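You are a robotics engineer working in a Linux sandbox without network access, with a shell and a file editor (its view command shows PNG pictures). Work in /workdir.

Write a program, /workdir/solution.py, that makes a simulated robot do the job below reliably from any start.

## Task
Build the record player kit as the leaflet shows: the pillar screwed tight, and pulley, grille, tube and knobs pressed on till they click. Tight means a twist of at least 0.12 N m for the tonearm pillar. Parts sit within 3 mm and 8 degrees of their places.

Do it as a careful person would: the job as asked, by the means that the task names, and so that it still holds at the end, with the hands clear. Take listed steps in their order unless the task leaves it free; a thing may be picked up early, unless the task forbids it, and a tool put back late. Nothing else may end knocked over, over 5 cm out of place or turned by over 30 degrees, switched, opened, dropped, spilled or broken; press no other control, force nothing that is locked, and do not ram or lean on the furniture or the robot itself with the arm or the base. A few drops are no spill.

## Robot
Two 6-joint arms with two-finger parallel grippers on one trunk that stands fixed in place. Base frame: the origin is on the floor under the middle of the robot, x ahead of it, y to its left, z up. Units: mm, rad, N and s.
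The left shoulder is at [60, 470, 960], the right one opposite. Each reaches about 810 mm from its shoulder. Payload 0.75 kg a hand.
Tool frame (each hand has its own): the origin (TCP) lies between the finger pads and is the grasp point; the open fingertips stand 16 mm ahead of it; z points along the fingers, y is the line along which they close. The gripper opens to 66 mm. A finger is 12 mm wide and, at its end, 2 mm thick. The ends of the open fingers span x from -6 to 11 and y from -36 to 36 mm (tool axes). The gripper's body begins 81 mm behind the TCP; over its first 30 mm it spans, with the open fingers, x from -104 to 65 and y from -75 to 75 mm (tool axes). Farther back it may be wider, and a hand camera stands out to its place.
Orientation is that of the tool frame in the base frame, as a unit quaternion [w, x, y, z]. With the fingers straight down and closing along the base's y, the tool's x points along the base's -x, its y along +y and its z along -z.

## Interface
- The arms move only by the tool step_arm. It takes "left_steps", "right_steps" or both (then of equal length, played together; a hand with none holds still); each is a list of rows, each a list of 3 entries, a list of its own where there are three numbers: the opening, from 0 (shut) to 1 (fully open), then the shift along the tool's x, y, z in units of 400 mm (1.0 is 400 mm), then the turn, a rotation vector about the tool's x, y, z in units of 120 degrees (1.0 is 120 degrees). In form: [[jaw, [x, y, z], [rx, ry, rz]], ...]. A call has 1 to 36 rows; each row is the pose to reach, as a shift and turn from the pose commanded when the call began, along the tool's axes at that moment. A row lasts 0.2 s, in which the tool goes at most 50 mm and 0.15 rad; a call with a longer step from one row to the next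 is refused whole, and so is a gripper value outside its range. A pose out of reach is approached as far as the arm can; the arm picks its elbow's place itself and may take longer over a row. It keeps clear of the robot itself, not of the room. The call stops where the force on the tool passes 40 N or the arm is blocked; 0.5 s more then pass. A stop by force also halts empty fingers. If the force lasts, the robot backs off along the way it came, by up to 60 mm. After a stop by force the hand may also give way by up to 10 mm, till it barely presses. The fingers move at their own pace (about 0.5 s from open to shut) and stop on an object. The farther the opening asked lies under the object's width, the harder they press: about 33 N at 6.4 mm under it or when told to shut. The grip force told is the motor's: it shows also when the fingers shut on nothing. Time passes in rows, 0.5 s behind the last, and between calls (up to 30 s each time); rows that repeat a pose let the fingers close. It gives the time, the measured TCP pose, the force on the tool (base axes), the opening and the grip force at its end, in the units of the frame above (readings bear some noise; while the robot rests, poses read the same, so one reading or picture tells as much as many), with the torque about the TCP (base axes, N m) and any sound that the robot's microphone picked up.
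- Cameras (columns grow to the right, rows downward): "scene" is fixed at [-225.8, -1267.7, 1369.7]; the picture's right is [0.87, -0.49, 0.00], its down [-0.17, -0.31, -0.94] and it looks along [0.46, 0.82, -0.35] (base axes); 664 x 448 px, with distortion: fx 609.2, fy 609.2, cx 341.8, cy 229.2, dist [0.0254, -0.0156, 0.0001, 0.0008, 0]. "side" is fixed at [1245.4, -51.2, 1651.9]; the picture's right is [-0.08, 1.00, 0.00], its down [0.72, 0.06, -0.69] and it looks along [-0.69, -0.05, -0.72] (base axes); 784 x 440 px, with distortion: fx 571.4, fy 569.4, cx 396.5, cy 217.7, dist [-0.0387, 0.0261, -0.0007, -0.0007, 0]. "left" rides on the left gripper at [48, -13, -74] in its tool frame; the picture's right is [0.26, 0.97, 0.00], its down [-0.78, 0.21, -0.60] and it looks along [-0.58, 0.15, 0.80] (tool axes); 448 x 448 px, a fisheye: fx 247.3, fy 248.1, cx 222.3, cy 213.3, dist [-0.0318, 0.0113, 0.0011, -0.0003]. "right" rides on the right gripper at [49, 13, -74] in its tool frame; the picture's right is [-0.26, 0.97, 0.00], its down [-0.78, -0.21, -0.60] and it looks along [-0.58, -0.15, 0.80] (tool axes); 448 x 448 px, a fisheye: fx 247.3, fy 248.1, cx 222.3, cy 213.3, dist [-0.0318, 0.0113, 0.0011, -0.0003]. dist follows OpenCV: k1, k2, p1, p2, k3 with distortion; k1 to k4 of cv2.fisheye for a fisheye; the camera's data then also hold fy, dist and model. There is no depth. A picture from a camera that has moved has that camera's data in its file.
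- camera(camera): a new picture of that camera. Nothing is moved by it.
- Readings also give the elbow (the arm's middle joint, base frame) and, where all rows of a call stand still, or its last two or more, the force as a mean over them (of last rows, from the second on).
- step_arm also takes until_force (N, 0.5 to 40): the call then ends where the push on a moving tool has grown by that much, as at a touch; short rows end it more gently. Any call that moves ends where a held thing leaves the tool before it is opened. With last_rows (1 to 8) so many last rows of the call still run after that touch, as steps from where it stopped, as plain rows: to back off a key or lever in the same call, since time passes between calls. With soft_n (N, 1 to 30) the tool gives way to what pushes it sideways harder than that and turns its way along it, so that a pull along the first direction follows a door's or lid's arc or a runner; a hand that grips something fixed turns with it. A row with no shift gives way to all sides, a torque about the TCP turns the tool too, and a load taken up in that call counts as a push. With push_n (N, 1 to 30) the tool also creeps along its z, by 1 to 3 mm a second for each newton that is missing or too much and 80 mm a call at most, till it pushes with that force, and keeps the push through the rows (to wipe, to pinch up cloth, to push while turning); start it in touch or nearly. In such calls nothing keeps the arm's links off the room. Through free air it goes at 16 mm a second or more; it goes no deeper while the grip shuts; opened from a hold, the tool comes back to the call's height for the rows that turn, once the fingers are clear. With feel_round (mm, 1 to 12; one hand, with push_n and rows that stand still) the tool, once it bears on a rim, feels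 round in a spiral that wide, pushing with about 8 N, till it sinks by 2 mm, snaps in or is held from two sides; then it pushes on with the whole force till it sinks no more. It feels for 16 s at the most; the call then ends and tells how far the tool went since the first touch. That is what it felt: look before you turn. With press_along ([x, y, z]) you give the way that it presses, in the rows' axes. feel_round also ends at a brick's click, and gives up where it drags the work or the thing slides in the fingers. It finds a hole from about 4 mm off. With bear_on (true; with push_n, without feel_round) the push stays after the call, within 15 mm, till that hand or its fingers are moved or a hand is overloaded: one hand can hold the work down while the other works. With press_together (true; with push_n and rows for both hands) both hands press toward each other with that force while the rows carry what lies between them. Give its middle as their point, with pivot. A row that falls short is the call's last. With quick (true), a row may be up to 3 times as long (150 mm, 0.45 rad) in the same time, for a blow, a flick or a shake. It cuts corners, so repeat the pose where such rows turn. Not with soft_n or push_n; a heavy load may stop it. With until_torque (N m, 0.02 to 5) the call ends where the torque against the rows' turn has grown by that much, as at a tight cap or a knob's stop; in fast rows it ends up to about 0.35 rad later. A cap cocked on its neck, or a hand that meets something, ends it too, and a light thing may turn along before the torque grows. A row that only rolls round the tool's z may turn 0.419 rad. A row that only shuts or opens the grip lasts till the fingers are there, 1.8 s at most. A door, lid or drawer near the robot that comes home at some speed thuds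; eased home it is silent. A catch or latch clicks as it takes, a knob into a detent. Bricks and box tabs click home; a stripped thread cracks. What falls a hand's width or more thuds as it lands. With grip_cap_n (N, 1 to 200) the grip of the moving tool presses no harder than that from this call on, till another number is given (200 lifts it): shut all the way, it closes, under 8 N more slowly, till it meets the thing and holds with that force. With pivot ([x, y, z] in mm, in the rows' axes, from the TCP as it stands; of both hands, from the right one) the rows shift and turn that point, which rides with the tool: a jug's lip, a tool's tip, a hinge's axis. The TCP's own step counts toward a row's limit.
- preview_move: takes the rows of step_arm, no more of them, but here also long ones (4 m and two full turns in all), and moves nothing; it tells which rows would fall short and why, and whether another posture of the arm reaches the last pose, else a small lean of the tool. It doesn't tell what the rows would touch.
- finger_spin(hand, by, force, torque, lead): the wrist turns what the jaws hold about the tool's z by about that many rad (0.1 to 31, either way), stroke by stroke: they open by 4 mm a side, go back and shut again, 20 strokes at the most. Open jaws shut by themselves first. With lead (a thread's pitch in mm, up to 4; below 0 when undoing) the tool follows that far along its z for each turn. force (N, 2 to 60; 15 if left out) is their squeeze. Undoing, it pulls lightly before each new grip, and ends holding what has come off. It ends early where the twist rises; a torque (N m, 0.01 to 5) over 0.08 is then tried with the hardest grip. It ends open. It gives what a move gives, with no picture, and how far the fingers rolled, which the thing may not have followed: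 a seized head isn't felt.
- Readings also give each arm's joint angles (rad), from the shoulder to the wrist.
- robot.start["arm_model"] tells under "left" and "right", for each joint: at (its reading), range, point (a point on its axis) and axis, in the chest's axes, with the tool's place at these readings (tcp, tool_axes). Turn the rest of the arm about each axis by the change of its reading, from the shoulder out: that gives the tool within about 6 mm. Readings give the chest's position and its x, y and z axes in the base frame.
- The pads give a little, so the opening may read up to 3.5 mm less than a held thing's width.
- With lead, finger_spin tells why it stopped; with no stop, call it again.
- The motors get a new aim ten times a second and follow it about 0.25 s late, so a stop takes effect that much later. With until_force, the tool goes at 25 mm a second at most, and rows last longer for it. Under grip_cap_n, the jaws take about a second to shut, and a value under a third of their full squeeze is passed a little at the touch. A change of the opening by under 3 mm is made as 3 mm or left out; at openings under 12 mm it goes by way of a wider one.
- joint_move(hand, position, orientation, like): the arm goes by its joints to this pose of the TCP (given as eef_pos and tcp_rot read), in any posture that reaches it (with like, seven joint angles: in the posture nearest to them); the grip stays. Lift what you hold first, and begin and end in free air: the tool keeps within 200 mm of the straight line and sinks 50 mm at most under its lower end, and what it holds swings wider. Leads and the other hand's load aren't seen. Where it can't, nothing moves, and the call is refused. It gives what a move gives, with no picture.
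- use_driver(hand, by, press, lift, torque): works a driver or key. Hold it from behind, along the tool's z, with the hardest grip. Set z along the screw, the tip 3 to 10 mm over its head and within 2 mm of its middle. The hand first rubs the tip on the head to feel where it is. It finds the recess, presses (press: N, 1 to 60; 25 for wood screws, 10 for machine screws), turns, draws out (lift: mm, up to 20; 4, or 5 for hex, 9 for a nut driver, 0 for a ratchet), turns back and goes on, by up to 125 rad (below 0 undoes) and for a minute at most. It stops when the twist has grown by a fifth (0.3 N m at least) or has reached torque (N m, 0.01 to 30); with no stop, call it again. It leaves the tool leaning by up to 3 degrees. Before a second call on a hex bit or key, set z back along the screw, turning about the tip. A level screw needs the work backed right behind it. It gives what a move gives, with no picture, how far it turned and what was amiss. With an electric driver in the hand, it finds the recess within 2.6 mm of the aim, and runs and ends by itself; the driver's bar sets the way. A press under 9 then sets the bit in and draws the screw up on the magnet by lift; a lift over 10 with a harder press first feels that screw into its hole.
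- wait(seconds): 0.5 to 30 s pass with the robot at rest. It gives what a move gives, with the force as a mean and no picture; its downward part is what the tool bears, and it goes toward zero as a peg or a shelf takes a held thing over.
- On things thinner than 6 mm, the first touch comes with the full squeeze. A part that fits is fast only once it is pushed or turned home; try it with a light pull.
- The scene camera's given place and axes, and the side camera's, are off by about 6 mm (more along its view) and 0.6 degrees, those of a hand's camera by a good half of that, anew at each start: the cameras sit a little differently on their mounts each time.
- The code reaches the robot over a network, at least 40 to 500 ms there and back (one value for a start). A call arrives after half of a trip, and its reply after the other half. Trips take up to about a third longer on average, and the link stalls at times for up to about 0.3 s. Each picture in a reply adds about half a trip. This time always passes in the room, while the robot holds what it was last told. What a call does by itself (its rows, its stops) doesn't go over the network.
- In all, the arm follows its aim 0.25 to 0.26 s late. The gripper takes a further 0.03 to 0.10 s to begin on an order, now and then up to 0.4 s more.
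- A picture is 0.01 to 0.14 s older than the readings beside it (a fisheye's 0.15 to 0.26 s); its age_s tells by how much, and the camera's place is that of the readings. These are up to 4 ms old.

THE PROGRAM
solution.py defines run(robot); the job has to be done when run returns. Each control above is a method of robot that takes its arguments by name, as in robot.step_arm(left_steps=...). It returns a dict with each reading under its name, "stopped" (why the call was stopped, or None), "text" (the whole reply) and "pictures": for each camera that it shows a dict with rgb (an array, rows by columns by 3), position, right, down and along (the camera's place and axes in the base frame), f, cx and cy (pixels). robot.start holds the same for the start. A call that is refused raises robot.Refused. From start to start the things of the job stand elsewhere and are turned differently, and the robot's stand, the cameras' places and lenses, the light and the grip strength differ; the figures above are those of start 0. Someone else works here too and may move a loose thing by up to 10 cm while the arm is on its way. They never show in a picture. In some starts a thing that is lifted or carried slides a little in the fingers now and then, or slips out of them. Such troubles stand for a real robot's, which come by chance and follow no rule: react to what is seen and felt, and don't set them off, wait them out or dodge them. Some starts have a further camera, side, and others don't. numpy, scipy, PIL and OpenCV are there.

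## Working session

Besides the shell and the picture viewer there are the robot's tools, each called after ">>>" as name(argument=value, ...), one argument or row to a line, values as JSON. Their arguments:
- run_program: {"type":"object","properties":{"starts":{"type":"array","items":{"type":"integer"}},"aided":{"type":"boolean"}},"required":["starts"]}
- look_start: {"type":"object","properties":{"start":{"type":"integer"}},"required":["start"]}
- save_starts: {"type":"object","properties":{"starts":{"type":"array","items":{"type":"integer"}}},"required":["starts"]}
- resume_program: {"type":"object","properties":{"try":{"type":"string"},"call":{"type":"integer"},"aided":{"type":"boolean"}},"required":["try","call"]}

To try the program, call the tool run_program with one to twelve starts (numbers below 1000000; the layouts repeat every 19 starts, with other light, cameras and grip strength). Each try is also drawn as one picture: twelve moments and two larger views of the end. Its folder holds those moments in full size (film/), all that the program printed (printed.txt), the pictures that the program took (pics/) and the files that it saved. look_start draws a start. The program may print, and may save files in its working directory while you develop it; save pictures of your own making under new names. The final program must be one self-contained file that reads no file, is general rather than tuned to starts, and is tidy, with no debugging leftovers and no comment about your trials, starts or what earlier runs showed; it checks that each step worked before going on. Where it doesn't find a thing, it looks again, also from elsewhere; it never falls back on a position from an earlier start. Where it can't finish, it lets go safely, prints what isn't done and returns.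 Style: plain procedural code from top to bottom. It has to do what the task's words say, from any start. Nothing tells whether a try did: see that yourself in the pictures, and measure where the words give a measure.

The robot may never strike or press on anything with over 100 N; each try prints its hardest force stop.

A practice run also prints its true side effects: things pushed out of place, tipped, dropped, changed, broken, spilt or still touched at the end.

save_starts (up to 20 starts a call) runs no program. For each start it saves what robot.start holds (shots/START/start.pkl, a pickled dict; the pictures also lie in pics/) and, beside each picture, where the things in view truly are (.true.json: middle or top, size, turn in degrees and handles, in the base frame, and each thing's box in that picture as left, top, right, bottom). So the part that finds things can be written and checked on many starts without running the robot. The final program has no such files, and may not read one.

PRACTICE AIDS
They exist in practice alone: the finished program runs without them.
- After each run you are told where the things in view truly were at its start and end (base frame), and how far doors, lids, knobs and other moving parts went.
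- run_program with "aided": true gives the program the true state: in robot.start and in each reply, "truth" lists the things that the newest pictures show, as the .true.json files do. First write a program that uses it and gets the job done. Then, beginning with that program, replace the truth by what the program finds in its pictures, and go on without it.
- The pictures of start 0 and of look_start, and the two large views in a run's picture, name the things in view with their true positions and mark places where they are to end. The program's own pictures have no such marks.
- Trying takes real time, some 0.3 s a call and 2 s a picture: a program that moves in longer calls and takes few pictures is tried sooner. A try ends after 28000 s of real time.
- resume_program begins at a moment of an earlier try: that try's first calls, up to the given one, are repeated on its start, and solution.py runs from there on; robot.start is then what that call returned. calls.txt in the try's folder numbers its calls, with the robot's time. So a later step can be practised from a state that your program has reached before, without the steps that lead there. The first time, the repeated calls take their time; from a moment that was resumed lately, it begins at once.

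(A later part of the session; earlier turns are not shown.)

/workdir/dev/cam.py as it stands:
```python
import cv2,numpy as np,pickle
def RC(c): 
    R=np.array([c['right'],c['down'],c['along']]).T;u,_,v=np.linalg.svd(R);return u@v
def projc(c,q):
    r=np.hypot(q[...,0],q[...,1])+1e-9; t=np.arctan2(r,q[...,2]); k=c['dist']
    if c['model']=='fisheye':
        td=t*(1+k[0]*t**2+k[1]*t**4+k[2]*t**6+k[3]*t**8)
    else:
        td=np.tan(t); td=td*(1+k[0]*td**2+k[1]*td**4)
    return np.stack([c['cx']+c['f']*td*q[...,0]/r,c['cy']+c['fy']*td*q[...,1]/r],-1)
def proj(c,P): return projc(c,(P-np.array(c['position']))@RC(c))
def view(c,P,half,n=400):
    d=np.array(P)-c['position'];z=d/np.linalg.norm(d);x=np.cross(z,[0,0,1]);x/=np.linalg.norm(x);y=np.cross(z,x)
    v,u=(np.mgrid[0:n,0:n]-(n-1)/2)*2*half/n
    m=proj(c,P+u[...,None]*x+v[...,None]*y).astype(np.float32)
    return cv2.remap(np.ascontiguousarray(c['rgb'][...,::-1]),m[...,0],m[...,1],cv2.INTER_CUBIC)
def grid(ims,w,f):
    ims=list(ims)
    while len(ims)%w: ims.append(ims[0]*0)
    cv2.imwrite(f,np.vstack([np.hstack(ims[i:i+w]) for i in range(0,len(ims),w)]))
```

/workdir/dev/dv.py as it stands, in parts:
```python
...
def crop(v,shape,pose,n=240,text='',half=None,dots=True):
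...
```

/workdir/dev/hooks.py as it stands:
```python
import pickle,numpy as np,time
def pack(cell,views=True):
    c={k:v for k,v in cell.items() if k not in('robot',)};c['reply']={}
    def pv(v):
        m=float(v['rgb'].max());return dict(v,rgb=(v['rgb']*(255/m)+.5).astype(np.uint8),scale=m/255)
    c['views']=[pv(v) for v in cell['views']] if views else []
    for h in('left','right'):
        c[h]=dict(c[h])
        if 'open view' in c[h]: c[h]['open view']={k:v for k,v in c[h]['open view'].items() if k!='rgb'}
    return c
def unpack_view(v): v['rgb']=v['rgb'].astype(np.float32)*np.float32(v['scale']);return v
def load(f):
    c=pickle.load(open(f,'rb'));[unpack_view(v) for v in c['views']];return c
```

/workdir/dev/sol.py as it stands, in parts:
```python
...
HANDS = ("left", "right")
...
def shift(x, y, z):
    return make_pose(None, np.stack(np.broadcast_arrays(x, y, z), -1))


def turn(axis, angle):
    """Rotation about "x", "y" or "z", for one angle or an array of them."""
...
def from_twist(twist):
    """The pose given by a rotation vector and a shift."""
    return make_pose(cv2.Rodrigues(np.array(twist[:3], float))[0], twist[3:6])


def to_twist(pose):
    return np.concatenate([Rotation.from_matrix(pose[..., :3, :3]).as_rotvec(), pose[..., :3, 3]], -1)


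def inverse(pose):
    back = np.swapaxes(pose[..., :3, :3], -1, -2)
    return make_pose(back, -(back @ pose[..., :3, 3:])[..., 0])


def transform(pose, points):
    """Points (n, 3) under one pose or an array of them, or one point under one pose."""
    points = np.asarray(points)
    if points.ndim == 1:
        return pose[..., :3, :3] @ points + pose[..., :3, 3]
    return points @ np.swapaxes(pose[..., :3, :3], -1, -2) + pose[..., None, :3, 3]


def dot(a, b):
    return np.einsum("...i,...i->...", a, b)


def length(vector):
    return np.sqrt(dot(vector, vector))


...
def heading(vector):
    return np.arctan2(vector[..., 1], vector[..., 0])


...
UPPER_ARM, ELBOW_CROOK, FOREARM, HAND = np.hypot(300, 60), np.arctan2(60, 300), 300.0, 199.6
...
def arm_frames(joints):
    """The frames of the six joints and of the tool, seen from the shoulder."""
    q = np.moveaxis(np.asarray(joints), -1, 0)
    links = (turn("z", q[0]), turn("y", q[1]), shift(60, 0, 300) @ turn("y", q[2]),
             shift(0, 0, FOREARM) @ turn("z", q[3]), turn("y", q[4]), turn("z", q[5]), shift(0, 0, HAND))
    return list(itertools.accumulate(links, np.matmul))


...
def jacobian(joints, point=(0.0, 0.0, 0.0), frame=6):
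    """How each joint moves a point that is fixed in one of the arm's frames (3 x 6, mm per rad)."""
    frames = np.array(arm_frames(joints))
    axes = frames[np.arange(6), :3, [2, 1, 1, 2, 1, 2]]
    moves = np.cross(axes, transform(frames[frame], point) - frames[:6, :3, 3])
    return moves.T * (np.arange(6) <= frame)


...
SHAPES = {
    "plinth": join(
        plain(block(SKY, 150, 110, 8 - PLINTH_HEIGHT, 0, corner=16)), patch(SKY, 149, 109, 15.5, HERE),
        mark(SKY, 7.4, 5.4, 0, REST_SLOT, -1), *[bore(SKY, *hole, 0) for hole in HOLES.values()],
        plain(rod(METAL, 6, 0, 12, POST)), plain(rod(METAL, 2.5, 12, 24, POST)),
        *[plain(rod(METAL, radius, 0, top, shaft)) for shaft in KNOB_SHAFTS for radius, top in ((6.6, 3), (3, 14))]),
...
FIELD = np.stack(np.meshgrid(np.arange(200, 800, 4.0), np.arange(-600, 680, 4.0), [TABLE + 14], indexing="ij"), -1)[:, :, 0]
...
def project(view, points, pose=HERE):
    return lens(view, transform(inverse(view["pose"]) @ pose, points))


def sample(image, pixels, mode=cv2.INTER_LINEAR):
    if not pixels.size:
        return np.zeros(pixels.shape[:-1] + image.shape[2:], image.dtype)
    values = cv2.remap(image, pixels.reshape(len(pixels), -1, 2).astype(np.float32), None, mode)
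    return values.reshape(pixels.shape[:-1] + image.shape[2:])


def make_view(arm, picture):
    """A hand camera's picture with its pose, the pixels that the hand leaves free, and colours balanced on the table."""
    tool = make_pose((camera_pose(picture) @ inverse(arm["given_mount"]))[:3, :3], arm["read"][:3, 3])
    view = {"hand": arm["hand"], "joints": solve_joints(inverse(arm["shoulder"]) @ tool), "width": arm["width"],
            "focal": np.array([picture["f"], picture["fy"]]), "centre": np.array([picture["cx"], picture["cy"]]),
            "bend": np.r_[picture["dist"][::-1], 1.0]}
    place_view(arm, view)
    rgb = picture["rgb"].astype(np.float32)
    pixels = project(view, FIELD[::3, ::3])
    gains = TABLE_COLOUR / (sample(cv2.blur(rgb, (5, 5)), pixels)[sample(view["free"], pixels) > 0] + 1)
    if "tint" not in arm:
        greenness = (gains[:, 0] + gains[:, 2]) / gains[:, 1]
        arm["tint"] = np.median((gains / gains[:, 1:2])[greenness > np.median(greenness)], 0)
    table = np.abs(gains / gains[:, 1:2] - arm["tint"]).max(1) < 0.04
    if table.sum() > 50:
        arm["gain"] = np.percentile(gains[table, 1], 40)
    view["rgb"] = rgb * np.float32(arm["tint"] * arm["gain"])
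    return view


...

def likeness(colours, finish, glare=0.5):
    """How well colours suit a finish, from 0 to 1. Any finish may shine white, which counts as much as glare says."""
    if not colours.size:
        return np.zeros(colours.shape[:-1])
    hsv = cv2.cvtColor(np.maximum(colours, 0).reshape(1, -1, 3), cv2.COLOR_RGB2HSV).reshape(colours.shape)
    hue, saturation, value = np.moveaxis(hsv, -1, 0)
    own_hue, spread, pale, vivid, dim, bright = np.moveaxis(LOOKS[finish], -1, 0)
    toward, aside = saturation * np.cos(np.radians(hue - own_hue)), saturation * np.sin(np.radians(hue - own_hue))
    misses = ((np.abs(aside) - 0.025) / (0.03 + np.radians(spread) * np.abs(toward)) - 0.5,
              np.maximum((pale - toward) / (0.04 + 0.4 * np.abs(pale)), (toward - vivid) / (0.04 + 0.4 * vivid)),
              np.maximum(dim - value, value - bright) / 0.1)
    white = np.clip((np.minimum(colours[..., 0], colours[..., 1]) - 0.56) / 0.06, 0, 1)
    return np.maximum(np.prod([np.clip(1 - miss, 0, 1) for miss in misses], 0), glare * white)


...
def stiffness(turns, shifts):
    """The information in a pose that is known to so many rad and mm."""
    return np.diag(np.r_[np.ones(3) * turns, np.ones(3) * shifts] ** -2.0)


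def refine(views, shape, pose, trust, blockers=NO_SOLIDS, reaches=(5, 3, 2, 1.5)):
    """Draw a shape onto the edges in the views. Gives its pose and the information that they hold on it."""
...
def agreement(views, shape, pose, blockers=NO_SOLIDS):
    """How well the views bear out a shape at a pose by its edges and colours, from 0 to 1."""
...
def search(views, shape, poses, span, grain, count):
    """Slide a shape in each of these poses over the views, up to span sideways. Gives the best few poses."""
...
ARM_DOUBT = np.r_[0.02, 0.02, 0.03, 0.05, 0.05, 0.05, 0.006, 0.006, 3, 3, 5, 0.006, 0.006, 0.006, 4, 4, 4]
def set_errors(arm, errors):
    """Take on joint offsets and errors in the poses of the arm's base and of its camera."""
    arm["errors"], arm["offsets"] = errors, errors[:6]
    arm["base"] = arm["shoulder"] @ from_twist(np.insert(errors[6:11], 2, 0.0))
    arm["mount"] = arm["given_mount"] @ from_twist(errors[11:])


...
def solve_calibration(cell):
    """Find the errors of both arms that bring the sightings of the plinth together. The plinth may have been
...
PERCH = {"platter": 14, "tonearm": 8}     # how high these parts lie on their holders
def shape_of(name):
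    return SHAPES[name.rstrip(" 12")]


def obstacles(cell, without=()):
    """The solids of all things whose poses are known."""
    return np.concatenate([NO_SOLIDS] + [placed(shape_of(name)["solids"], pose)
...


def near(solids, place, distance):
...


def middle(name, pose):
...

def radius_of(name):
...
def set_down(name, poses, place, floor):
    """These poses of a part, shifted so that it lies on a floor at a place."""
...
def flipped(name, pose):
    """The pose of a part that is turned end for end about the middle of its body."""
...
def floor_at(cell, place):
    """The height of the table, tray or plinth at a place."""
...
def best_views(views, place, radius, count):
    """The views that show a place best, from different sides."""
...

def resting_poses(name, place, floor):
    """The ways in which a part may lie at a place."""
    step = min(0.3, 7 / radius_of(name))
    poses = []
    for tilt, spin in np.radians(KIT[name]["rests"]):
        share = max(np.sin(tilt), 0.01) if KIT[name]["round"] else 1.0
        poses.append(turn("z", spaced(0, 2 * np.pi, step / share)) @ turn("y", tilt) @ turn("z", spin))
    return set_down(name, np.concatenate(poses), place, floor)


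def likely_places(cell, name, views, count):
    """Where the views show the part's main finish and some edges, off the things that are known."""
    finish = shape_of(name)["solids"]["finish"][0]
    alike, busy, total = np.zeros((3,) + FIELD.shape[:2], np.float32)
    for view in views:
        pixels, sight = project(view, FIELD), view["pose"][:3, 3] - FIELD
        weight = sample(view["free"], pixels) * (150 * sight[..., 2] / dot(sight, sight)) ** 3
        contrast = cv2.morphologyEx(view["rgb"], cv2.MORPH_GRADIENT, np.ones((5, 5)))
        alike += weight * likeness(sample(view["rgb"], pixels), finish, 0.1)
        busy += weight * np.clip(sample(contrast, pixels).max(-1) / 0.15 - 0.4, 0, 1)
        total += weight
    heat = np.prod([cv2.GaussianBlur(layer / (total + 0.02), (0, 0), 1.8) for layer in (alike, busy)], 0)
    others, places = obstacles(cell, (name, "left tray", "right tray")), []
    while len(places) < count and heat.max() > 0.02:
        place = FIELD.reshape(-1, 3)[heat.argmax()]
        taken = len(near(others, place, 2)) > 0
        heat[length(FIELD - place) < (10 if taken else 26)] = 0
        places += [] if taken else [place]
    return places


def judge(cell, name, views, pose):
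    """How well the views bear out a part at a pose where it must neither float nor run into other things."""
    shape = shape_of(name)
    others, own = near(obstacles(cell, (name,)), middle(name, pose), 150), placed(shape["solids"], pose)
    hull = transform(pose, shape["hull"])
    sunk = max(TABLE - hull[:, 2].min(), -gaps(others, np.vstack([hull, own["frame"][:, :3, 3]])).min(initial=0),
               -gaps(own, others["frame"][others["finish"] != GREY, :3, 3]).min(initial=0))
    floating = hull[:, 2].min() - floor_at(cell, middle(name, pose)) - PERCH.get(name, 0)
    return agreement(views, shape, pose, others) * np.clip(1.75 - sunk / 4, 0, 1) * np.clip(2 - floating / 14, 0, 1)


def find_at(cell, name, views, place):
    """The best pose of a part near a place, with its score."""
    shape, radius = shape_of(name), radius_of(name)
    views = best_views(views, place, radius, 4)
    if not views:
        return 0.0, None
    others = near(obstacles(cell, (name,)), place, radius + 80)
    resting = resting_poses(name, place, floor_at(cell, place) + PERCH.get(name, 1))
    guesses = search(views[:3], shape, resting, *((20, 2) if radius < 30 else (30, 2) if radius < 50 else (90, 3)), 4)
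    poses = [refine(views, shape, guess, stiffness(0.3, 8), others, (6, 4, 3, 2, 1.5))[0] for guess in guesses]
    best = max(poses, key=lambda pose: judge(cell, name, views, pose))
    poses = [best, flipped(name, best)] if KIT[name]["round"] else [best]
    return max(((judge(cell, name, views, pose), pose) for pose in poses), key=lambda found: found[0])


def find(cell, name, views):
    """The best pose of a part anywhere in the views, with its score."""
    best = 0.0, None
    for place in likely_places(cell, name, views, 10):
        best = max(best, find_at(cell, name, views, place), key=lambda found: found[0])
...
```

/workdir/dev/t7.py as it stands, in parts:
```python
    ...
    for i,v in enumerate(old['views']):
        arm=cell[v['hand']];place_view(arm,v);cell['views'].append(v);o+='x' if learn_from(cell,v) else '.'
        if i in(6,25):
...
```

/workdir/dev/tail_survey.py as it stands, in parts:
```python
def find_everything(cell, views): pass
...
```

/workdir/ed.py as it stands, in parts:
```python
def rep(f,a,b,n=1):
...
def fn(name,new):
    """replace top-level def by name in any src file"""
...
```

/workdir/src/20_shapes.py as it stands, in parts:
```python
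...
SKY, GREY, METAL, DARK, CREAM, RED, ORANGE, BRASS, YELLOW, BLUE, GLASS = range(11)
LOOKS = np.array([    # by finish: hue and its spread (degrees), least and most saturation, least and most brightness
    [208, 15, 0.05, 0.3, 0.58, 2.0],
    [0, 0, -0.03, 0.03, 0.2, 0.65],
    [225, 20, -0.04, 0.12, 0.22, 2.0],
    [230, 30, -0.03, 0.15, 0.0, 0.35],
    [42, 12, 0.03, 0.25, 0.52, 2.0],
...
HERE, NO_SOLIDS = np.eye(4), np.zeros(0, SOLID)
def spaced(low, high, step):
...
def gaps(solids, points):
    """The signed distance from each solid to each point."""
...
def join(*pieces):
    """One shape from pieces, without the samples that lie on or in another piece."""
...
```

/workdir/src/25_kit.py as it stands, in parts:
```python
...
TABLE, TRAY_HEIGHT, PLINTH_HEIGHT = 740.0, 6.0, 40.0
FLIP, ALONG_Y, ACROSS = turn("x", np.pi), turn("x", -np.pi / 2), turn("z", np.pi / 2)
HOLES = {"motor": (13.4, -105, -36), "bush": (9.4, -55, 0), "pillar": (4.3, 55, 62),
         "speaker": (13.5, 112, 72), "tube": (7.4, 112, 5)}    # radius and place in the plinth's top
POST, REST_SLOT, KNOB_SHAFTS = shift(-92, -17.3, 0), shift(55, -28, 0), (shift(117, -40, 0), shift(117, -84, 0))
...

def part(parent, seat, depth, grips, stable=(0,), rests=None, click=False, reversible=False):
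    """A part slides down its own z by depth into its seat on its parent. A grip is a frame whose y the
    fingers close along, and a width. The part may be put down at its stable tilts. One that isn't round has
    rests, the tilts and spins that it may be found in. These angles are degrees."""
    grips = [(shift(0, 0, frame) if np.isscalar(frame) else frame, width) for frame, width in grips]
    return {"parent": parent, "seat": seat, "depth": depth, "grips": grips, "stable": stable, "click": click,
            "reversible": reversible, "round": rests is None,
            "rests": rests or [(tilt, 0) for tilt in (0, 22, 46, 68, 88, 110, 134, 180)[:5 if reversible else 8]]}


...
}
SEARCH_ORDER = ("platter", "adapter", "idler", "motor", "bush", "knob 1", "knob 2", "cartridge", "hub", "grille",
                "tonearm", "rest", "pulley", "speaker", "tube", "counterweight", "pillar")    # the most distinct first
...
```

View /workdir/v/a.png

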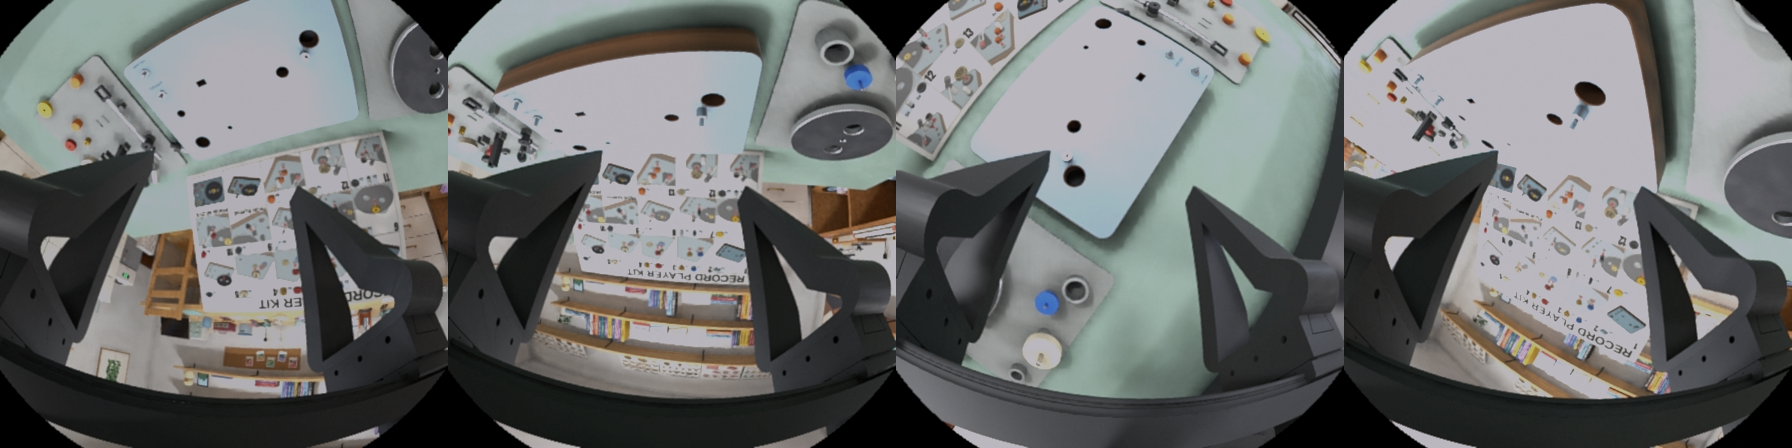

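```bash
cd /workdir && python3 - <<'E'
from ed import *
s=open('src/20_shapes.py').read()
a=s.index('LOOKS = ');b=s.index('SOLID = ')
s=s[:a]+'''LOOKS = np.array([    # by finish: hue and its spread (degrees), ranges of saturation and brightness, credit for white glare
    [208, 15, 0.05, 0.3, 0.58, 2.0, 0.85],
    [0, 0, -0.03, 0.03, 0.2, 0.65, 0.6],
    [225, 20, -0.04, 0.12, 0.22, 2.0, 1.0],
    [230, 30, -0.03, 0.15, 0.0, 0.37, 0.15],
    [42, 12, 0.04, 0.38, 0.28, 2.0, 0.8],
    [3, 8, 0.33, 1.0, 0.22, 2.0, 0.3],
    [25, 6, 0.4, 1.0, 0.3, 2.0, 0.3],
    [44, 9, 0.45, 1.0, 0.2, 2.0, 0.4],
    [54, 10, 0.3, 1.0, 0.45, 2.0, 0.4],
    [221, 8, 0.38, 1.0, 0.22, 2.0, 0.3]], np.float32)
'''+s[b:]
open('src/20_shapes.py','w').write(s)
fn('likeness','''
def likeness(colours, finish, glare=1.0):
    """How well colours suit a finish, from 0 to 1."""
    if not colours.size:
        return np.zeros(colours.shape[:-1])
    hsv = cv2.cvtColor(np.maximum(colours, 0).reshape(1, -1, 3), cv2.COLOR_RGB2HSV).reshape(colours.shape)
    hue, saturation, value = np.moveaxis(hsv, -1, 0)
    own_hue, spread, pale, vivid, dim, bright, credit = np.moveaxis(LOOKS[finish], -1, 0)
    toward, aside = saturation * np.cos(np.radians(hue - own_hue)), saturation * np.sin(np.radians(hue - own_hue))
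    misses = ((np.abs(aside) - 0.025) / (0.03 + np.radians(spread) * np.abs(toward)) - 0.5,
              np.maximum((pale - toward) / (0.04 + 0.4 * np.abs(pale)), (toward - vivid) / (0.04 + 0.4 * vivid)),
              np.maximum(dim - value, value - bright) / 0.1)
    white = np.clip((colours.min(-1) - 0.56) / 0.06, 0, 1)
    return np.maximum(np.prod([np.clip(1 - miss, 0, 1) for miss in misses], 0), glare * credit * white)
''')
rep('30','''    view["rgb"] = rgb * np.float32''','''    view["rgb"] = (rgb + 2 * np.maximum(rgb - 240, 0)) * np.float32''')
s=open('src/25_kit.py').read()
a=s.index('def part(');b=s.index('SEARCH_ORDER = ')
s=s[:a]+'''def part(parent, seat, depth, grips, tilts, spins=None, click=False, reversible=False):
    """A part slides down its own z by depth into its seat on its parent. A grip is a frame whose y the
    fingers close along, and a width. On a level floor the part rests at one of its tilts and, unless it
    is round, at one of its spins. These angles are degrees."""
    grips = [(shift(0, 0, frame) if np.isscalar(frame) else frame, width) for frame, width in grips]
    return {"parent": parent, "seat": seat, "depth": depth, "grips": grips, "tilts": np.radians(tilts),
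            "spins": np.radians(spins or [0]), "round": spins is None, "click": click, "reversible": reversible}


def in_hole(name):
    return shift(*HOLES[name][1:], 0)


KIT = {    # in the order of the leaflet
    "motor": part("plinth", in_hole("motor"), 20, [(4.5, 30), (-9, 24)], (0, 81)),
    "bush": part("plinth", in_hole("bush"), 18, [(4.5, 28), (-9, 16)], (0, 71, 180)),
    "idler": part("plinth", POST @ shift(0, 0, 12), 12, [(5.5, 30)], (0, 90), reversible=True),
    "pulley": part("motor", shift(0, 0, 10), 11.5, [(7, 14)], (0, 90), click=True, reversible=True),
    "hub": part("bush", shift(0, 0, 9), 20, [(8, 50), (28, 7), (-11, 7)], (0, 44, 90, 134)),
    "platter": part("hub", shift(0, 0, 16), 24, [(shift(0, 0, 5) @ ACROSS, 43)], (0,), (0,)),
    "adapter": part("platter", shift(0, 0, 10), 14, [(5.5, 38)], (0, 90), reversible=True),
    "rest": part("plinth", REST_SLOT, 14, [(34, 14), (shift(0, 0, 40) @ ACROSS, 18)], (0, 90), (0, 90)),
    "pillar": part("plinth", in_hole("pillar"), 11.5, [(33, 23), (22, 23)], (0, 90)),
    "tonearm": part("pillar", shift(0, 0, 51), 15, [(ACROSS, 22), (shift(0, -35, 0) @ ACROSS, 8)], (0,), (0,)),
    "counterweight": part("tonearm", ALONG_Y @ shift(0, 0, 18), 26, [(9, 24)], (0, 90), reversible=True),
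    "cartridge": part("tonearm", shift(0, -136, 3), 12, [(shift(0, 0, 6) @ ACROSS, 18), (6, 24)], (0, 74, 90, 180), (0, 90)),
    "tube": part("plinth", in_hole("tube"), 10, [(7, 22), (28, 20)], (0, 91), click=True),
    "speaker": part("plinth", in_hole("speaker"), 14, [(4.5, 42), (-7, 24)], (0, 57, 180)),
    "grille": part("speaker", shift(0, 0, 1), 8, [(7, 50)], (0, 90, 180), click=True),
    "knob 1": part("plinth", KNOB_SHAFTS[0] @ shift(0, 0, 3), 11, [(8, 22)], (0, 90, 180), click=True),
    "knob 2": part("plinth", KNOB_SHAFTS[1] @ shift(0, 0, 3), 11, [(8, 22)], (0, 90, 180), click=True),
}
'''+s[b:]
open('src/25_kit.py','w').write(s)
fn('resting_poses','''
def resting_poses(name, place, floor, tilts):
    """The ways in which a part may lie at a place with these tilts."""
    step = min(0.3, 7 / radius_of(name))
    poses = []
    for tilt, spin in itertools.product(tilts, KIT[name]["spins"]):
        share = max(np.sin(tilt), 0.01) if KIT[name]["round"] else 1.0
        poses.append(turn("z", spaced(0, 2 * np.pi, step / share)) @ turn("y", tilt) @ turn("z", spin))
    return set_down(name, np.concatenate(poses), place, floor)


def gliding(name, pose, tilt, height):
    """The information in a pose that is free to glide and swivel, and known so well in tilt and height."""
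    lever = np.eye(6)
    lever[3:, :3] = np.cross(middle(name, HERE), np.eye(3))
    lever = np.kron(np.eye(2), pose[:3, :3]) @ lever
    return lever.T @ stiffness([tilt, tilt, 0.3], [8, 8, height]) @ lever
''')
fn('likely_places','''
def likely_places(cell, name, views, count):
    """Where the views show the part's main finish and some edges, off the things that are known."""
    finish = shape_of(name)["solids"]["finish"][0]
    known = [transform(pose, shape_of(other)["hull"][::2]) for other, pose in cell["poses"].items()
             if other != name and other in (*KIT, "leaflet")]
    alike, busy, total = np.zeros((3,) + FIELD.shape[:2], np.float32)
    for view in views:
        unknown = view["free"].copy()
        for hull in known:
            if transform(inverse(view["pose"]), hull)[:, 2].min() > 0:
                cv2.fillConvexPoly(unknown, cv2.convexHull(project(view, hull).astype(np.int32)), 0)
        pixels, sight = project(view, FIELD), view["pose"][:3, 3] - FIELD
        weight = sample(cv2.erode(unknown, np.ones((5, 5))), pixels) * (150 * sight[..., 2] / dot(sight, sight)) ** 3
        contrast = cv2.morphologyEx(view["rgb"], cv2.MORPH_GRADIENT, np.ones((5, 5)))
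        alike += weight * likeness(sample(view["rgb"], pixels), finish, 1 if finish in (METAL, CREAM) else 0)
        busy += weight * np.clip(sample(contrast, pixels).max(-1) / 0.15 - 0.4, 0, 1)
        total += weight
    heat = np.prod([cv2.GaussianBlur(layer / (total + 0.05), (0, 0), 1.8) for layer in (alike, busy)], 0)
    others, places = obstacles(cell, (name, "left tray", "right tray", "plinth")), []
    while len(places) < count and heat.max() > 0.02:
        place = FIELD.reshape(-1, 3)[heat.argmax()]
        taken = len(near(others, place, 2)) > 0
        heat[length(FIELD - place) < (10 if taken else 26)] = 0
        places += [] if taken else [place]
    return places
''')
fn('judge','''
def judge(cell, name, views, pose):
    """How well the views bear out a part at a pose where it must neither float nor run into other things."""
    shape, centre = shape_of(name), middle(name, pose)
    others, hull = near(obstacles(cell, (name,)), centre, 150), transform(pose, shape["hull"])
    depths = np.maximum(-gaps(others[others["finish"] != GREY], 0.8 * hull + 0.2 * centre).min(0, initial=9), TABLE - 3 - hull[:, 2])
    floating = hull[:, 2].min() - floor_at(cell, centre) - PERCH.get(name, 0)
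    natural = abs(floating) < 2 and np.abs(np.arccos(np.clip(pose[2, 2], -1, 1)) - KIT[name]["tilts"]).min() < 0.06
    return (agreement(views, shape, pose, others) * np.clip(1 - 4 * np.mean(depths > 0), 0, 1)
            * np.clip(2 - floating / 14, 0, 1) * (1 if natural else 0.85))
''')
fn('find_at','''
def find_at(cell, name, views, place):
    """The best pose of a part near a place, with its score. It may rest on the floor or lean on something."""
    shape, radius, kit = shape_of(name), radius_of(name), KIT[name]
    views = best_views(views, place, radius, 4)
    if not views:
        return 0.0, None
    others, floor = near(obstacles(cell, (name,)), place, radius + 80), floor_at(cell, place) + PERCH.get(name, 0)
    reach = (20, 2) if radius < 30 else (30, 2) if radius < 50 else (90, 3)
    guesses = search(views[:3], shape, resting_poses(name, place, floor, kit["tilts"]), *reach, 3)
    poses = [refine(views, shape, guess, gliding(name, guess, 0.005, 0.1), others, (6, 4, 2, 1.5))[0] for guess in guesses]
    leaning = np.radians([22, 48, 68, 110, 134][:3 if kit["reversible"] else 5] if kit["round"] else [8])
    guesses = search(views[:3], shape, resting_poses(name, place, floor + 1, leaning), *reach, 1)
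    guesses.append(max(poses, key=lambda pose: judge(cell, name, views, pose)))
    poses = guesses[-1:] + [refine(views, shape, guess, stiffness(0.3, 8), others, (6, 4, 3, 2, 1.5))[0] for guess in guesses]
    poses += [flipped(name, pose) for pose in poses if kit["round"]]
    return max(((judge(cell, name, views, pose), pose) for pose in poses if pose[2, 2] > -0.1 or not kit["reversible"]),
               key=lambda found: found[0])
''')
E
./build.sh dev/tail_survey.py; cd dev; python3 - <<'E'
import re
s=open('t7.py').read()
s=s.replace("arm=cell[v['hand']];place_view","arm=cell[v['hand']];top=v['rgb'].reshape(-1,3).max(0)/arm['tint'];raw=v['rgb']/(arm['tint']*top.max())*255\n        if (raw>252).mean()>.002: v['rgb']=((raw+2*np.maximum(raw-240,0))/255*arm['tint']*top.max()).astype(np.float32)\n        place_view")
open('t7.py','w').write(s)
E
cat > t3.py <<'E'
from dv import *
import hooks
ORDER=SEARCH_ORDER
TN={'speaker':'small speaker','tonearm':'tonearm','motor':'small motor','tube':'amplifier tube'}
def truth_of(T,n):
    r=[t for t in T if (t['name']==TN[n] if n in TN else n.split()[0] in t['name'])];return r[-1] if r and 'knob' not in n else None
if __name__=='__main__':
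  ims=[]
  for s in map(int,sys.argv[1:]):
    cell=hooks.load(f'/workdir/dev/cell{s}.pkl');V=cell['views'];o=[];t0=time.time()
    tp=truth_of(cell['truth'],'plinth');W=shift(*tp['centre'][:2],780)@turn('z',np.radians(tp['yaw']))@inverse(cell['poses']['plinth'])
    sc={};f0=sol.find
    def f(cell,n,V):
        r=f0(cell,n,V);sc[n]=r;return r
    sol.find=f;find_everything(cell,V);sol.find=f0
    for n in('left tray','right tray','leaflet'):
        p=cell['poses'][n];o.append('%d,%d,%d'%(*(W@p)[:2,3],np.degrees(heading(p[:3,0]))))
    for n in ORDER:
        c,p=sc[n];tr=truth_of(cell['truth'],n)
        if p is None: o.append(n+' NONE');ims.append(np.zeros((110,110,3),np.uint8));continue
        m=middle(n,p);e=length(transform(W,m)-tr['centre']) if tr else 0;tilt=np.degrees(np.arccos(np.clip(p[2,2],-1,1)))
        bad=tr and (e>14 or (abs(tilt-tr['tilt'])>8 and not (KIT[n]['reversible'] and abs(180-tilt-tr['tilt'])<8)))
        o.append('%02d'%(c*100)+('!%s e%.0f t%.0f/%d'%(n,e,tilt,tr['tilt']) if bad else ''))
        ims.append(crop(best_views(V,m,20,1)[0],shape_of(n),p,110,'%.2f'%c))
    print(s,'%.0fs'%(time.time()-t0),' '.join(o));pickle.dump(cell['poses'],open(f'/workdir/dev/found{s}.pkl','wb'))
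  grid(ims,len(ORDER),f'/workdir/v/d{sys.argv[1]}.png')
E
export OMP_NUM_THREADS=1; (python3 t7.py 008_start{1,2,3,4,5} 007_start0 | cut -c1-60;python3 t3.py 0 1 2 3 4 5) > /tmp/a & python3 t7.py 007_start8 008_start{6,7,9,10,11} | cut -c1-60; python3 t3.py 6 7 8 9 10 11; wait; cat /tmp/a
```

```text
007_start8 7s xxxxxxx....x.x.xxx.xxxxxxx.....xx...x. [552.79
008_start6 6s xxxxxxxxx......x...xxxxxxxxxx......x.. [484.1 
008_start7 5s xxxxxxx...x....xx..xxxxxxx...xx....x.x [475.3 
008_start9 5s xxxxxxxxx...xxx.xxxxxxxxxx...x...xx.x. [532.47
008_start10 6s xxxxxxx.xx..x.x....xxxxxxx..xx....x.xx [456.4
008_start11 7s xxxxxxx.xxx...x...xxxxxxxx..xxxx.x.xx. [554.1
6 75s 548,279,-1 552,-339,-1 726,-14,0 05!platter e72 t0/0 53 61 19 34 51 48 46 32!hub e4 t136/44 50 35 42 44 45 39 48!counterweight e3 t91/63 23
7 76s 552,278,0 548,-340,0 727,-40,0 62 48 59 27 53 60 47 31 52 45 35 39 52 55 35 37!counterweight e3 t91/11 26
8 65s 551,413,0 550,-189,0 725,151,1 03!platter e72 t0/0 62 72 26 61 56 62 44 41!hub e4 t136/44 60 32 45 53 49 31 51 25
9 68s 547,406,2 549,-240,0 730,69,0 55 54 59 37 52 51 43 34 39 46 31 45 40 44 25 35!counterweight e2 t89/0 20
10 76s 546,276,0 551,-340,0 725,3,-1 58 58 51 32 52 46 39 39 39 40 36 47 31 48 32 37!counterweight e2 t89/0 16
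11 59s 550,380,0 549,-239,0 730,70,0 56 56 66 33 57 55 55 46 33 46 38 50 50 56 28 39!counterweight e1 t90/11 25
008_start1 6s xxxxxxx.x..x.......xxxxxxxxxxxx...x... [485.81
008_start2 5s xxxxxxxx....xxx..x.xxxxxxx......x..xxx [513.73
008_start3 5s xxxxxxxxx..x....x..xxxxxxx..x...x..x.. [550.97
008_start4 7s xxxxxxx.xx..xx.....xxxxxxx.x.xxx.....x [484.65
008_start5 7s xxxxxxx..xx....xx..xxxxxxxxxxx.x...... [547.23
007_start0 7s xxxxxxxx..xx..x.xxxxxxxxxxx.......x..x [551.54
0 81s 550,379,0 550,-240,0 731,66,0 47 43 69 21 30 48 48 47 40 36 38 48 40 30 35 32!counterweight e282 t0/90 23
1 73s 550,279,0 551,-340,0 732,-29,0 05!platter e72 t0/0 53 67 31 69 56 54 37 38 51 36 42 45 52 39 41!counterweight e1 t90/0 22
2 68s 561,276,0 551,-340,0 731,-29,0 57 49 67 34 54 50 53 41 42!hub e4 t136/44 48 40 53 28 41 34 28!counterweight e264 t0/0 16
3 63s 548,280,0 552,-339,0 732,-27,0 04!platter e74 t0/0 55 65 30 50 55 53 50 38 47 36 53 64 46 35 23!counterweight e402 t73/101 31
4 70s 551,329,0 549,-290,0 730,19,0 58 55 65 34 53 55 48 49 43 34 34 35 50 57 29 40!counterweight e1 t90/11 12!pillar e100 t91/79
5 69s 549,380,0 550,-239,0 731,68,-1 05!platter e73 t0/0 55 66 28 56 53 57 47 40 54 36 43 38 59 35 43!counterweight e1 t90/0 28
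```

```bash
cd /workdir/dev; export OMP_NUM_THREADS=1; cat > t5.py <<'E'
from dv import *
import hooks
from t3 import truth_of
ims=[];C={}
for a in sys.argv[1:]:
    s,n=a.split(':')[:2];cell=C.get(s) or hooks.load(f'cell{s}.pkl');C={s:cell};P=pickle.load(open(f'found{s}.pkl','rb'))
    p=P.get(n)
    if a.endswith(':t') or p is None:
        tp=truth_of(cell['truth'],'plinth');W=shift(*tp['centre'][:2],780)@turn('z',np.radians(tp['yaw']))@inverse(cell['poses']['plinth'])
        cell['poses']=P;sc,p=find_at(cell,n,cell['views'],transform(inverse(W),np.array(truth_of(cell['truth'],n)['centre'])));print(a,sc)
    V=best_views(cell['views'],middle(n,p),radius_of(n),4)
    for v in V: ims.append(crop(v,shape_of(n),p,200,'%.2f'%agreement([v],shape_of(n),p)))
grid(ims,8,'/workdir/v/a.png')
E
python3 t5.py 6:hub 8:hub 2:hub 5:hub 6:platter:t 0:counterweight 0:counterweight:t 3:counterweight:t 4:pillar:t 2:pillar
```

```text
6:platter:t 0.4435516184864392
0:counterweight:t 0.1858301765141564
3:counterweight:t 0.12609124574134264
4:pillar:t 0.10870043443368628
```

View /workdir/v/a.png

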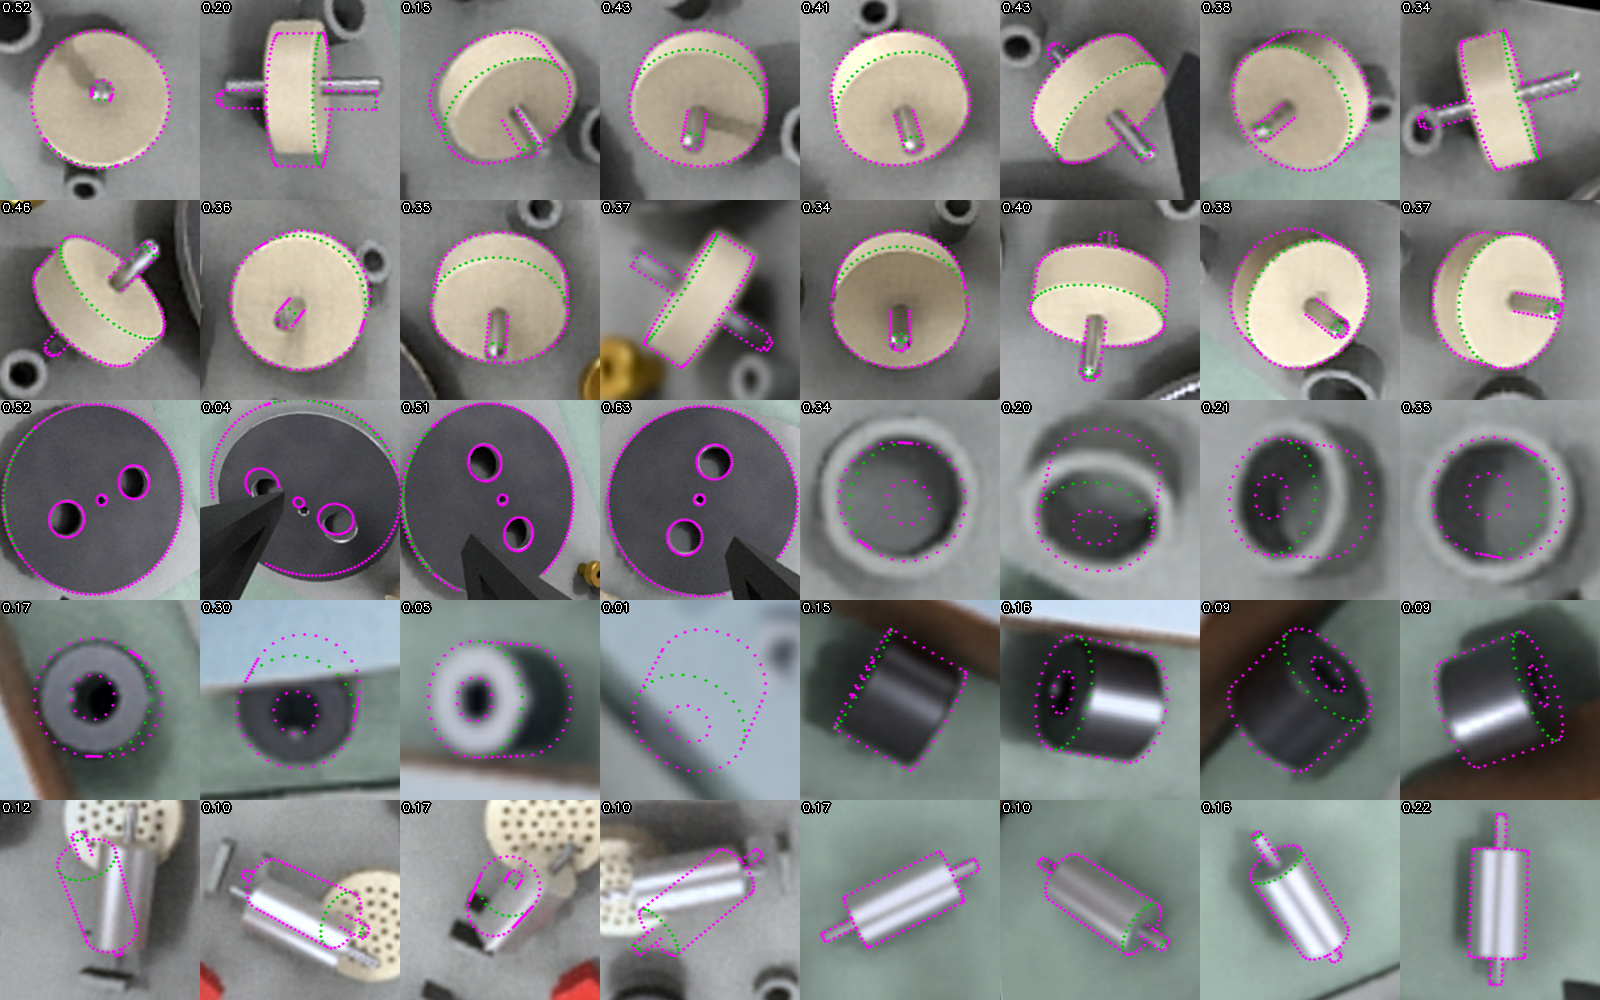

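```bash
cd /workdir/dev; export OMP_NUM_THREADS=1; cat > t9.py <<'E'
# collect sightings of plinth + tray per arm
from dv import *
import hooks
from t3 import truth_of
D={}
for s in range(12):
    cell=hooks.load(f'cell{s}.pkl');P=pickle.load(open(f'found{s}.pkl','rb'));m=solve_calibration(cell)
    k=max([i for i,x in enumerate(m) if length(x)>3])
    for h in HANDS:
        L=[(0,o['joints'],o['seen'],o['weight']) for o in cell['sightings'][k:] if o['hand']==h]
        sh=SHAPES[h+' tray'];T=P[h+' tray'];cell['poses']=dict(P);cell['poses'].pop('platter',0)
        for v in cell['views']:
            if v['hand']!=h: continue
            ob=obstacles(cell,(h+' tray',))
            p,inf=refine([v],sh,T,stiffness(.05,20),ob,(12,8,5,3,2,1.5));d=np.linalg.inv(inf+stiffness(1,1000))+np.linalg.inv(stiffness(.002,.4))
            if agreement([v],sh,p,ob)>.15 and np.trace(d[3:,3:])<1.2: L.append((1,v['joints'],inverse(v['pose'])@p,np.linalg.cholesky(np.linalg.inv(d)).T))
        a={k:v for k,v in cell[h].items() if k!='open view'}
        D[s,h]=dict(L=L,arm=a,P=[P['plinth'],T]);print(s,h,len(L),sum(l[0] for l in L),end='; ')
pickle.dump(D,open('sight.pkl','wb'))
E
python3 t9.py; cat > t10.py <<'E'
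from dv import *
from scipy.optimize import least_squares
D=pickle.load(open('sight.pkl','rb'))
def grav(q):
    w=((7.8,(36,0,180),1),(7.4,(0,0,150),2),(8.8,(-5,0,80),5))
    return sum(a*jacobian(q,p,f)[2] for a,p,f in w)/1000
def fit(d,kind):
    a=dict(d['arm']);k,q,seen,W=map(np.array,zip(*d['L']));G=np.array([grav(x) for x in q])
    sig={'':[], 'gain':[.02]*6,'grav':[0.001,.004,.004,.02,.02,.02],'dh':[.01]*12+[2]*6,'sin':[.015]*12}[kind];sig=np.array(sig)
    P0=[np.r_[p[:2,3],heading(p[:3,0])] for p in d['P']]
    def res(x):
        set_errors(a,x[:17]*ARM_DOUBT);e=x[23:]*sig
        P=np.array([shift(*(p0[:2]+u[:2]),p[2,3])@turn('z',p0[2]+u[2]/200) for p0,u,p in zip(P0,x[17:23].reshape(2,3),d['P'])])
        qq=q+a['offsets']
        if kind=='gain': qq=qq+e*(q-q.mean(0))
        if kind=='grav': qq=qq+e*G
        if kind=='sin': qq=qq+e[:6]*np.sin(q)+e[6:]*np.cos(q)
        if kind=='dh':
            z=qq.T;E=lambda i,ax:from_twist(np.r_[np.insert(e[2*i:2*i+2],ax,0),0,0,0])
            T=turn('z',z[0])@E(0,1)@turn('y',z[1])@shift(60,e[12],300+e[13])@E(1,1)@turn('y',z[2])@shift(e[14],e[15],300+e[16])@E(2,2)@turn('z',z[3])@E(3,1)@turn('y',z[4])@E(4,2)@turn('z',z[5])@E(5,2)@shift(0,0,HAND+e[17])
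        else: T=arm_frames(qq)[-1]
        r=dot(W,to_twist(inverse(a['base']@T@a['mount']@seen)@P[k])[:,None])
        return np.r_[r.ravel(),(a['mount']@a['fingertips'])[:3,3]/.25,x[:17],x[23:],x[17:23]/50]
    r=least_squares(res,np.r_[a['errors']/ARM_DOUBT,np.zeros(6+len(sig))],loss='soft_l1',f_scale=2,max_nfev=15)
    return r.cost*2/len(q),r.x[23:]*sig,np.sqrt((r.fun[:6*len(q)].reshape(-1,6)**2).mean(1)),r.x[:17]*ARM_DOUBT
if __name__=='__main__':
  for key,d in D.items():
    R={k:fit(d,k) for k in('','gain','grav','dh','sin')}
    print(key,' '.join('%s %.1f'%(k,r[0]) for k,r in R.items()),(R['grav'][1]*1000).round(1),(R['gain'][1]*1000).round(0))
E
python3 t10.py
```

```text
0 left 23 9; 0 right 17 7; 1 left 19 12; 1 right 25 12; 2 left 19 12; 2 right 21 10; 3 left 22 11; 3 right 22 12; 4 left 22 11; 4 right 23 11; 5 left 23 12; 5 right 23 11; 6 left 23 13; 6 right 22 11; 7 left 22 12; 7 right 23 12; 8 left 20 8; 8 right 16 6; 9 left 27 12; 9 right 20 9; 10 left 21 10; 10 right 24 12; 11 left 24 12; 11 right 25 11; (0, 'left')  9.4 gain 8.3 grav 9.0 dh 8.3 sin 7.8 [0.  0.4 1.2 1.  1.1 3.6] [ 3.  4.  4. -0.  2.  1.]
(0, 'right')  6.1 gain 5.8 grav 5.8 dh 5.0 sin 5.3 [-0.   0.2 -0.1  3.9 -0.2  5.6] [-1. -0.  1.  2. -0. -0.]
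(1, 'left')  5.4 gain 4.9 grav 5.2 dh 4.7 sin 4.5 [ 0.   0.2  2.  -0.8  0.7 -5.6] [ 1.  3.  4.  0.  2. -0.]
(1, 'right')  6.1 gain 5.9 grav 5.7 dh 5.7 sin 5.6 [0.  0.2 0.4 4.1 2.8 1.9] [-2. -1.  1.  1.  0. -0.]
(2, 'left')  9.7 gain 8.9 grav 9.1 dh 8.2 sin 7.6 [-0.   0.6  1.4  3.1  3.3 -8.8] [ 2.  1.  4.  2.  3. -0.]
(2, 'right')  7.9 gain 7.6 grav 7.5 dh 7.3 sin 7.2 [-0.   0.2  2.   4.1  0.4 -1.2] [-2. -2.  1.  1.  1.  0.]
(3, 'left')  9.9 gain 9.4 grav 9.6 dh 9.2 sin 9.1 [-0.   0.5  0.2  1.5  3.3 -2.7] [1. 1. 3. 1. 2. 0.]
(3, 'right')  7.9 gain 7.5 grav 7.6 dh 7.1 sin 7.3 [ 0.   0.3 -1.2  4.2  2.7 -2. ] [-2. -3. -1.  2. -1.  0.]
(4, 'left')  4.1 gain 3.8 grav 3.8 dh 3.4 sin 3.4 [-0.   0.3  1.2 -0.1  0.9 -1.6] [0. 1. 3. 0. 2. 0.]
(4, 'right')  9.3 gain 9.0 grav 8.9 dh 8.7 sin 8.4 [ 0.   0.3  2.2  5.3 -0.9  1.7] [0. 0. 2. 1. 1. 0.]
(5, 'left')  5.3 gain 5.0 grav 5.2 dh 5.0 sin 4.8 [-0.   0.1  0.4  1.4  1.9  0.3] [ 2.  2.  2.  0.  2. -0.]
(5, 'right')  7.0 gain 6.6 grav 6.7 dh 5.6 sin 6.0 [ 0.  -0.2  0.6 -1.   5.3 -2.1] [-1.  3.  2. -1.  2.  0.]
(6, 'left')  35.4 gain 32.3 grav 34.1 dh 29.8 sin 28.0 [  0.    1.3   0.3  -8.    2.1 -19.3] [ 6.  4.  7. -0.  2. -0.]
(6, 'right')  12.0 gain 11.7 grav 11.6 dh 9.9 sin 11.1 [0.  0.4 0.6 5.3 0.7 5.8] [-2. -2. -0.  1.  1.  0.]
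(7, 'left')  5.3 gain 4.5 grav 4.9 dh 4.5 sin 4.0 [-0.   0.6  0.7  0.6  0.4 -5.4] [3. 1. 3. 0. 2. 0.]
(7, 'right')  6.8 gain 6.3 grav 6.2 dh 6.2 sin 6.1 [-0.   0.4  1.3  4.3  0.5 -3.4] [-1. -2.  2.  2.  1.  0.]
(8, 'left')  5.5 gain 5.2 grav 5.2 dh 4.6 sin 4.9 [-0.   0.1  1.7  2.2  1.7  3.5] [1. 3. 3. 1. 2. 0.]
(8, 'right')  4.3 gain 4.1 grav 4.1 dh 3.9 sin 4.0 [-0.  -0.2 -0.3  2.3  2.1 -0. ] [1. 2. 1. 2. 1. 0.]
(9, 'left')  4.8 gain 4.6 grav 4.7 dh 4.6 sin 4.5 [-0.   0.2  0.6  0.4  0.5  3. ] [ 1.  1.  2.  0.  1. -0.]
(9, 'right')  8.1 gain 7.6 grav 7.6 dh 7.2 sin 7.3 [-0.   0.3  1.4  5.4 -4.  -4.2] [-1. -3. -0.  2. -2. -0.]
(10, 'left')  9.7 gain 9.1 grav 9.2 dh 9.0 sin 8.8 [-0.   0.5  1.1  1.8 -0.2 -6.2] [ 1.  0.  2.  1.  1. -0.]
(10, 'right')  18.9 gain 18.3 grav 18.1 dh 17.8 sin 17.3 [-0.   0.4  1.9 -4.   2.   5.4] [-2. -1.  2. -1.  1.  0.]
(11, 'left')  6.1 gain 5.6 grav 5.8 dh 5.6 sin 5.2 [-0.   0.5 -0.7  1.   3.6 -0.9] [2. 1. 2. 0. 2. 0.]
(11, 'right')  8.1 gain 7.9 grav 8.0 dh 7.1 sin 7.6 [-0.  -0.1  0.1  2.1  1.8 -2.4] [-1.  1.  1.  1.  1.  0.]
```

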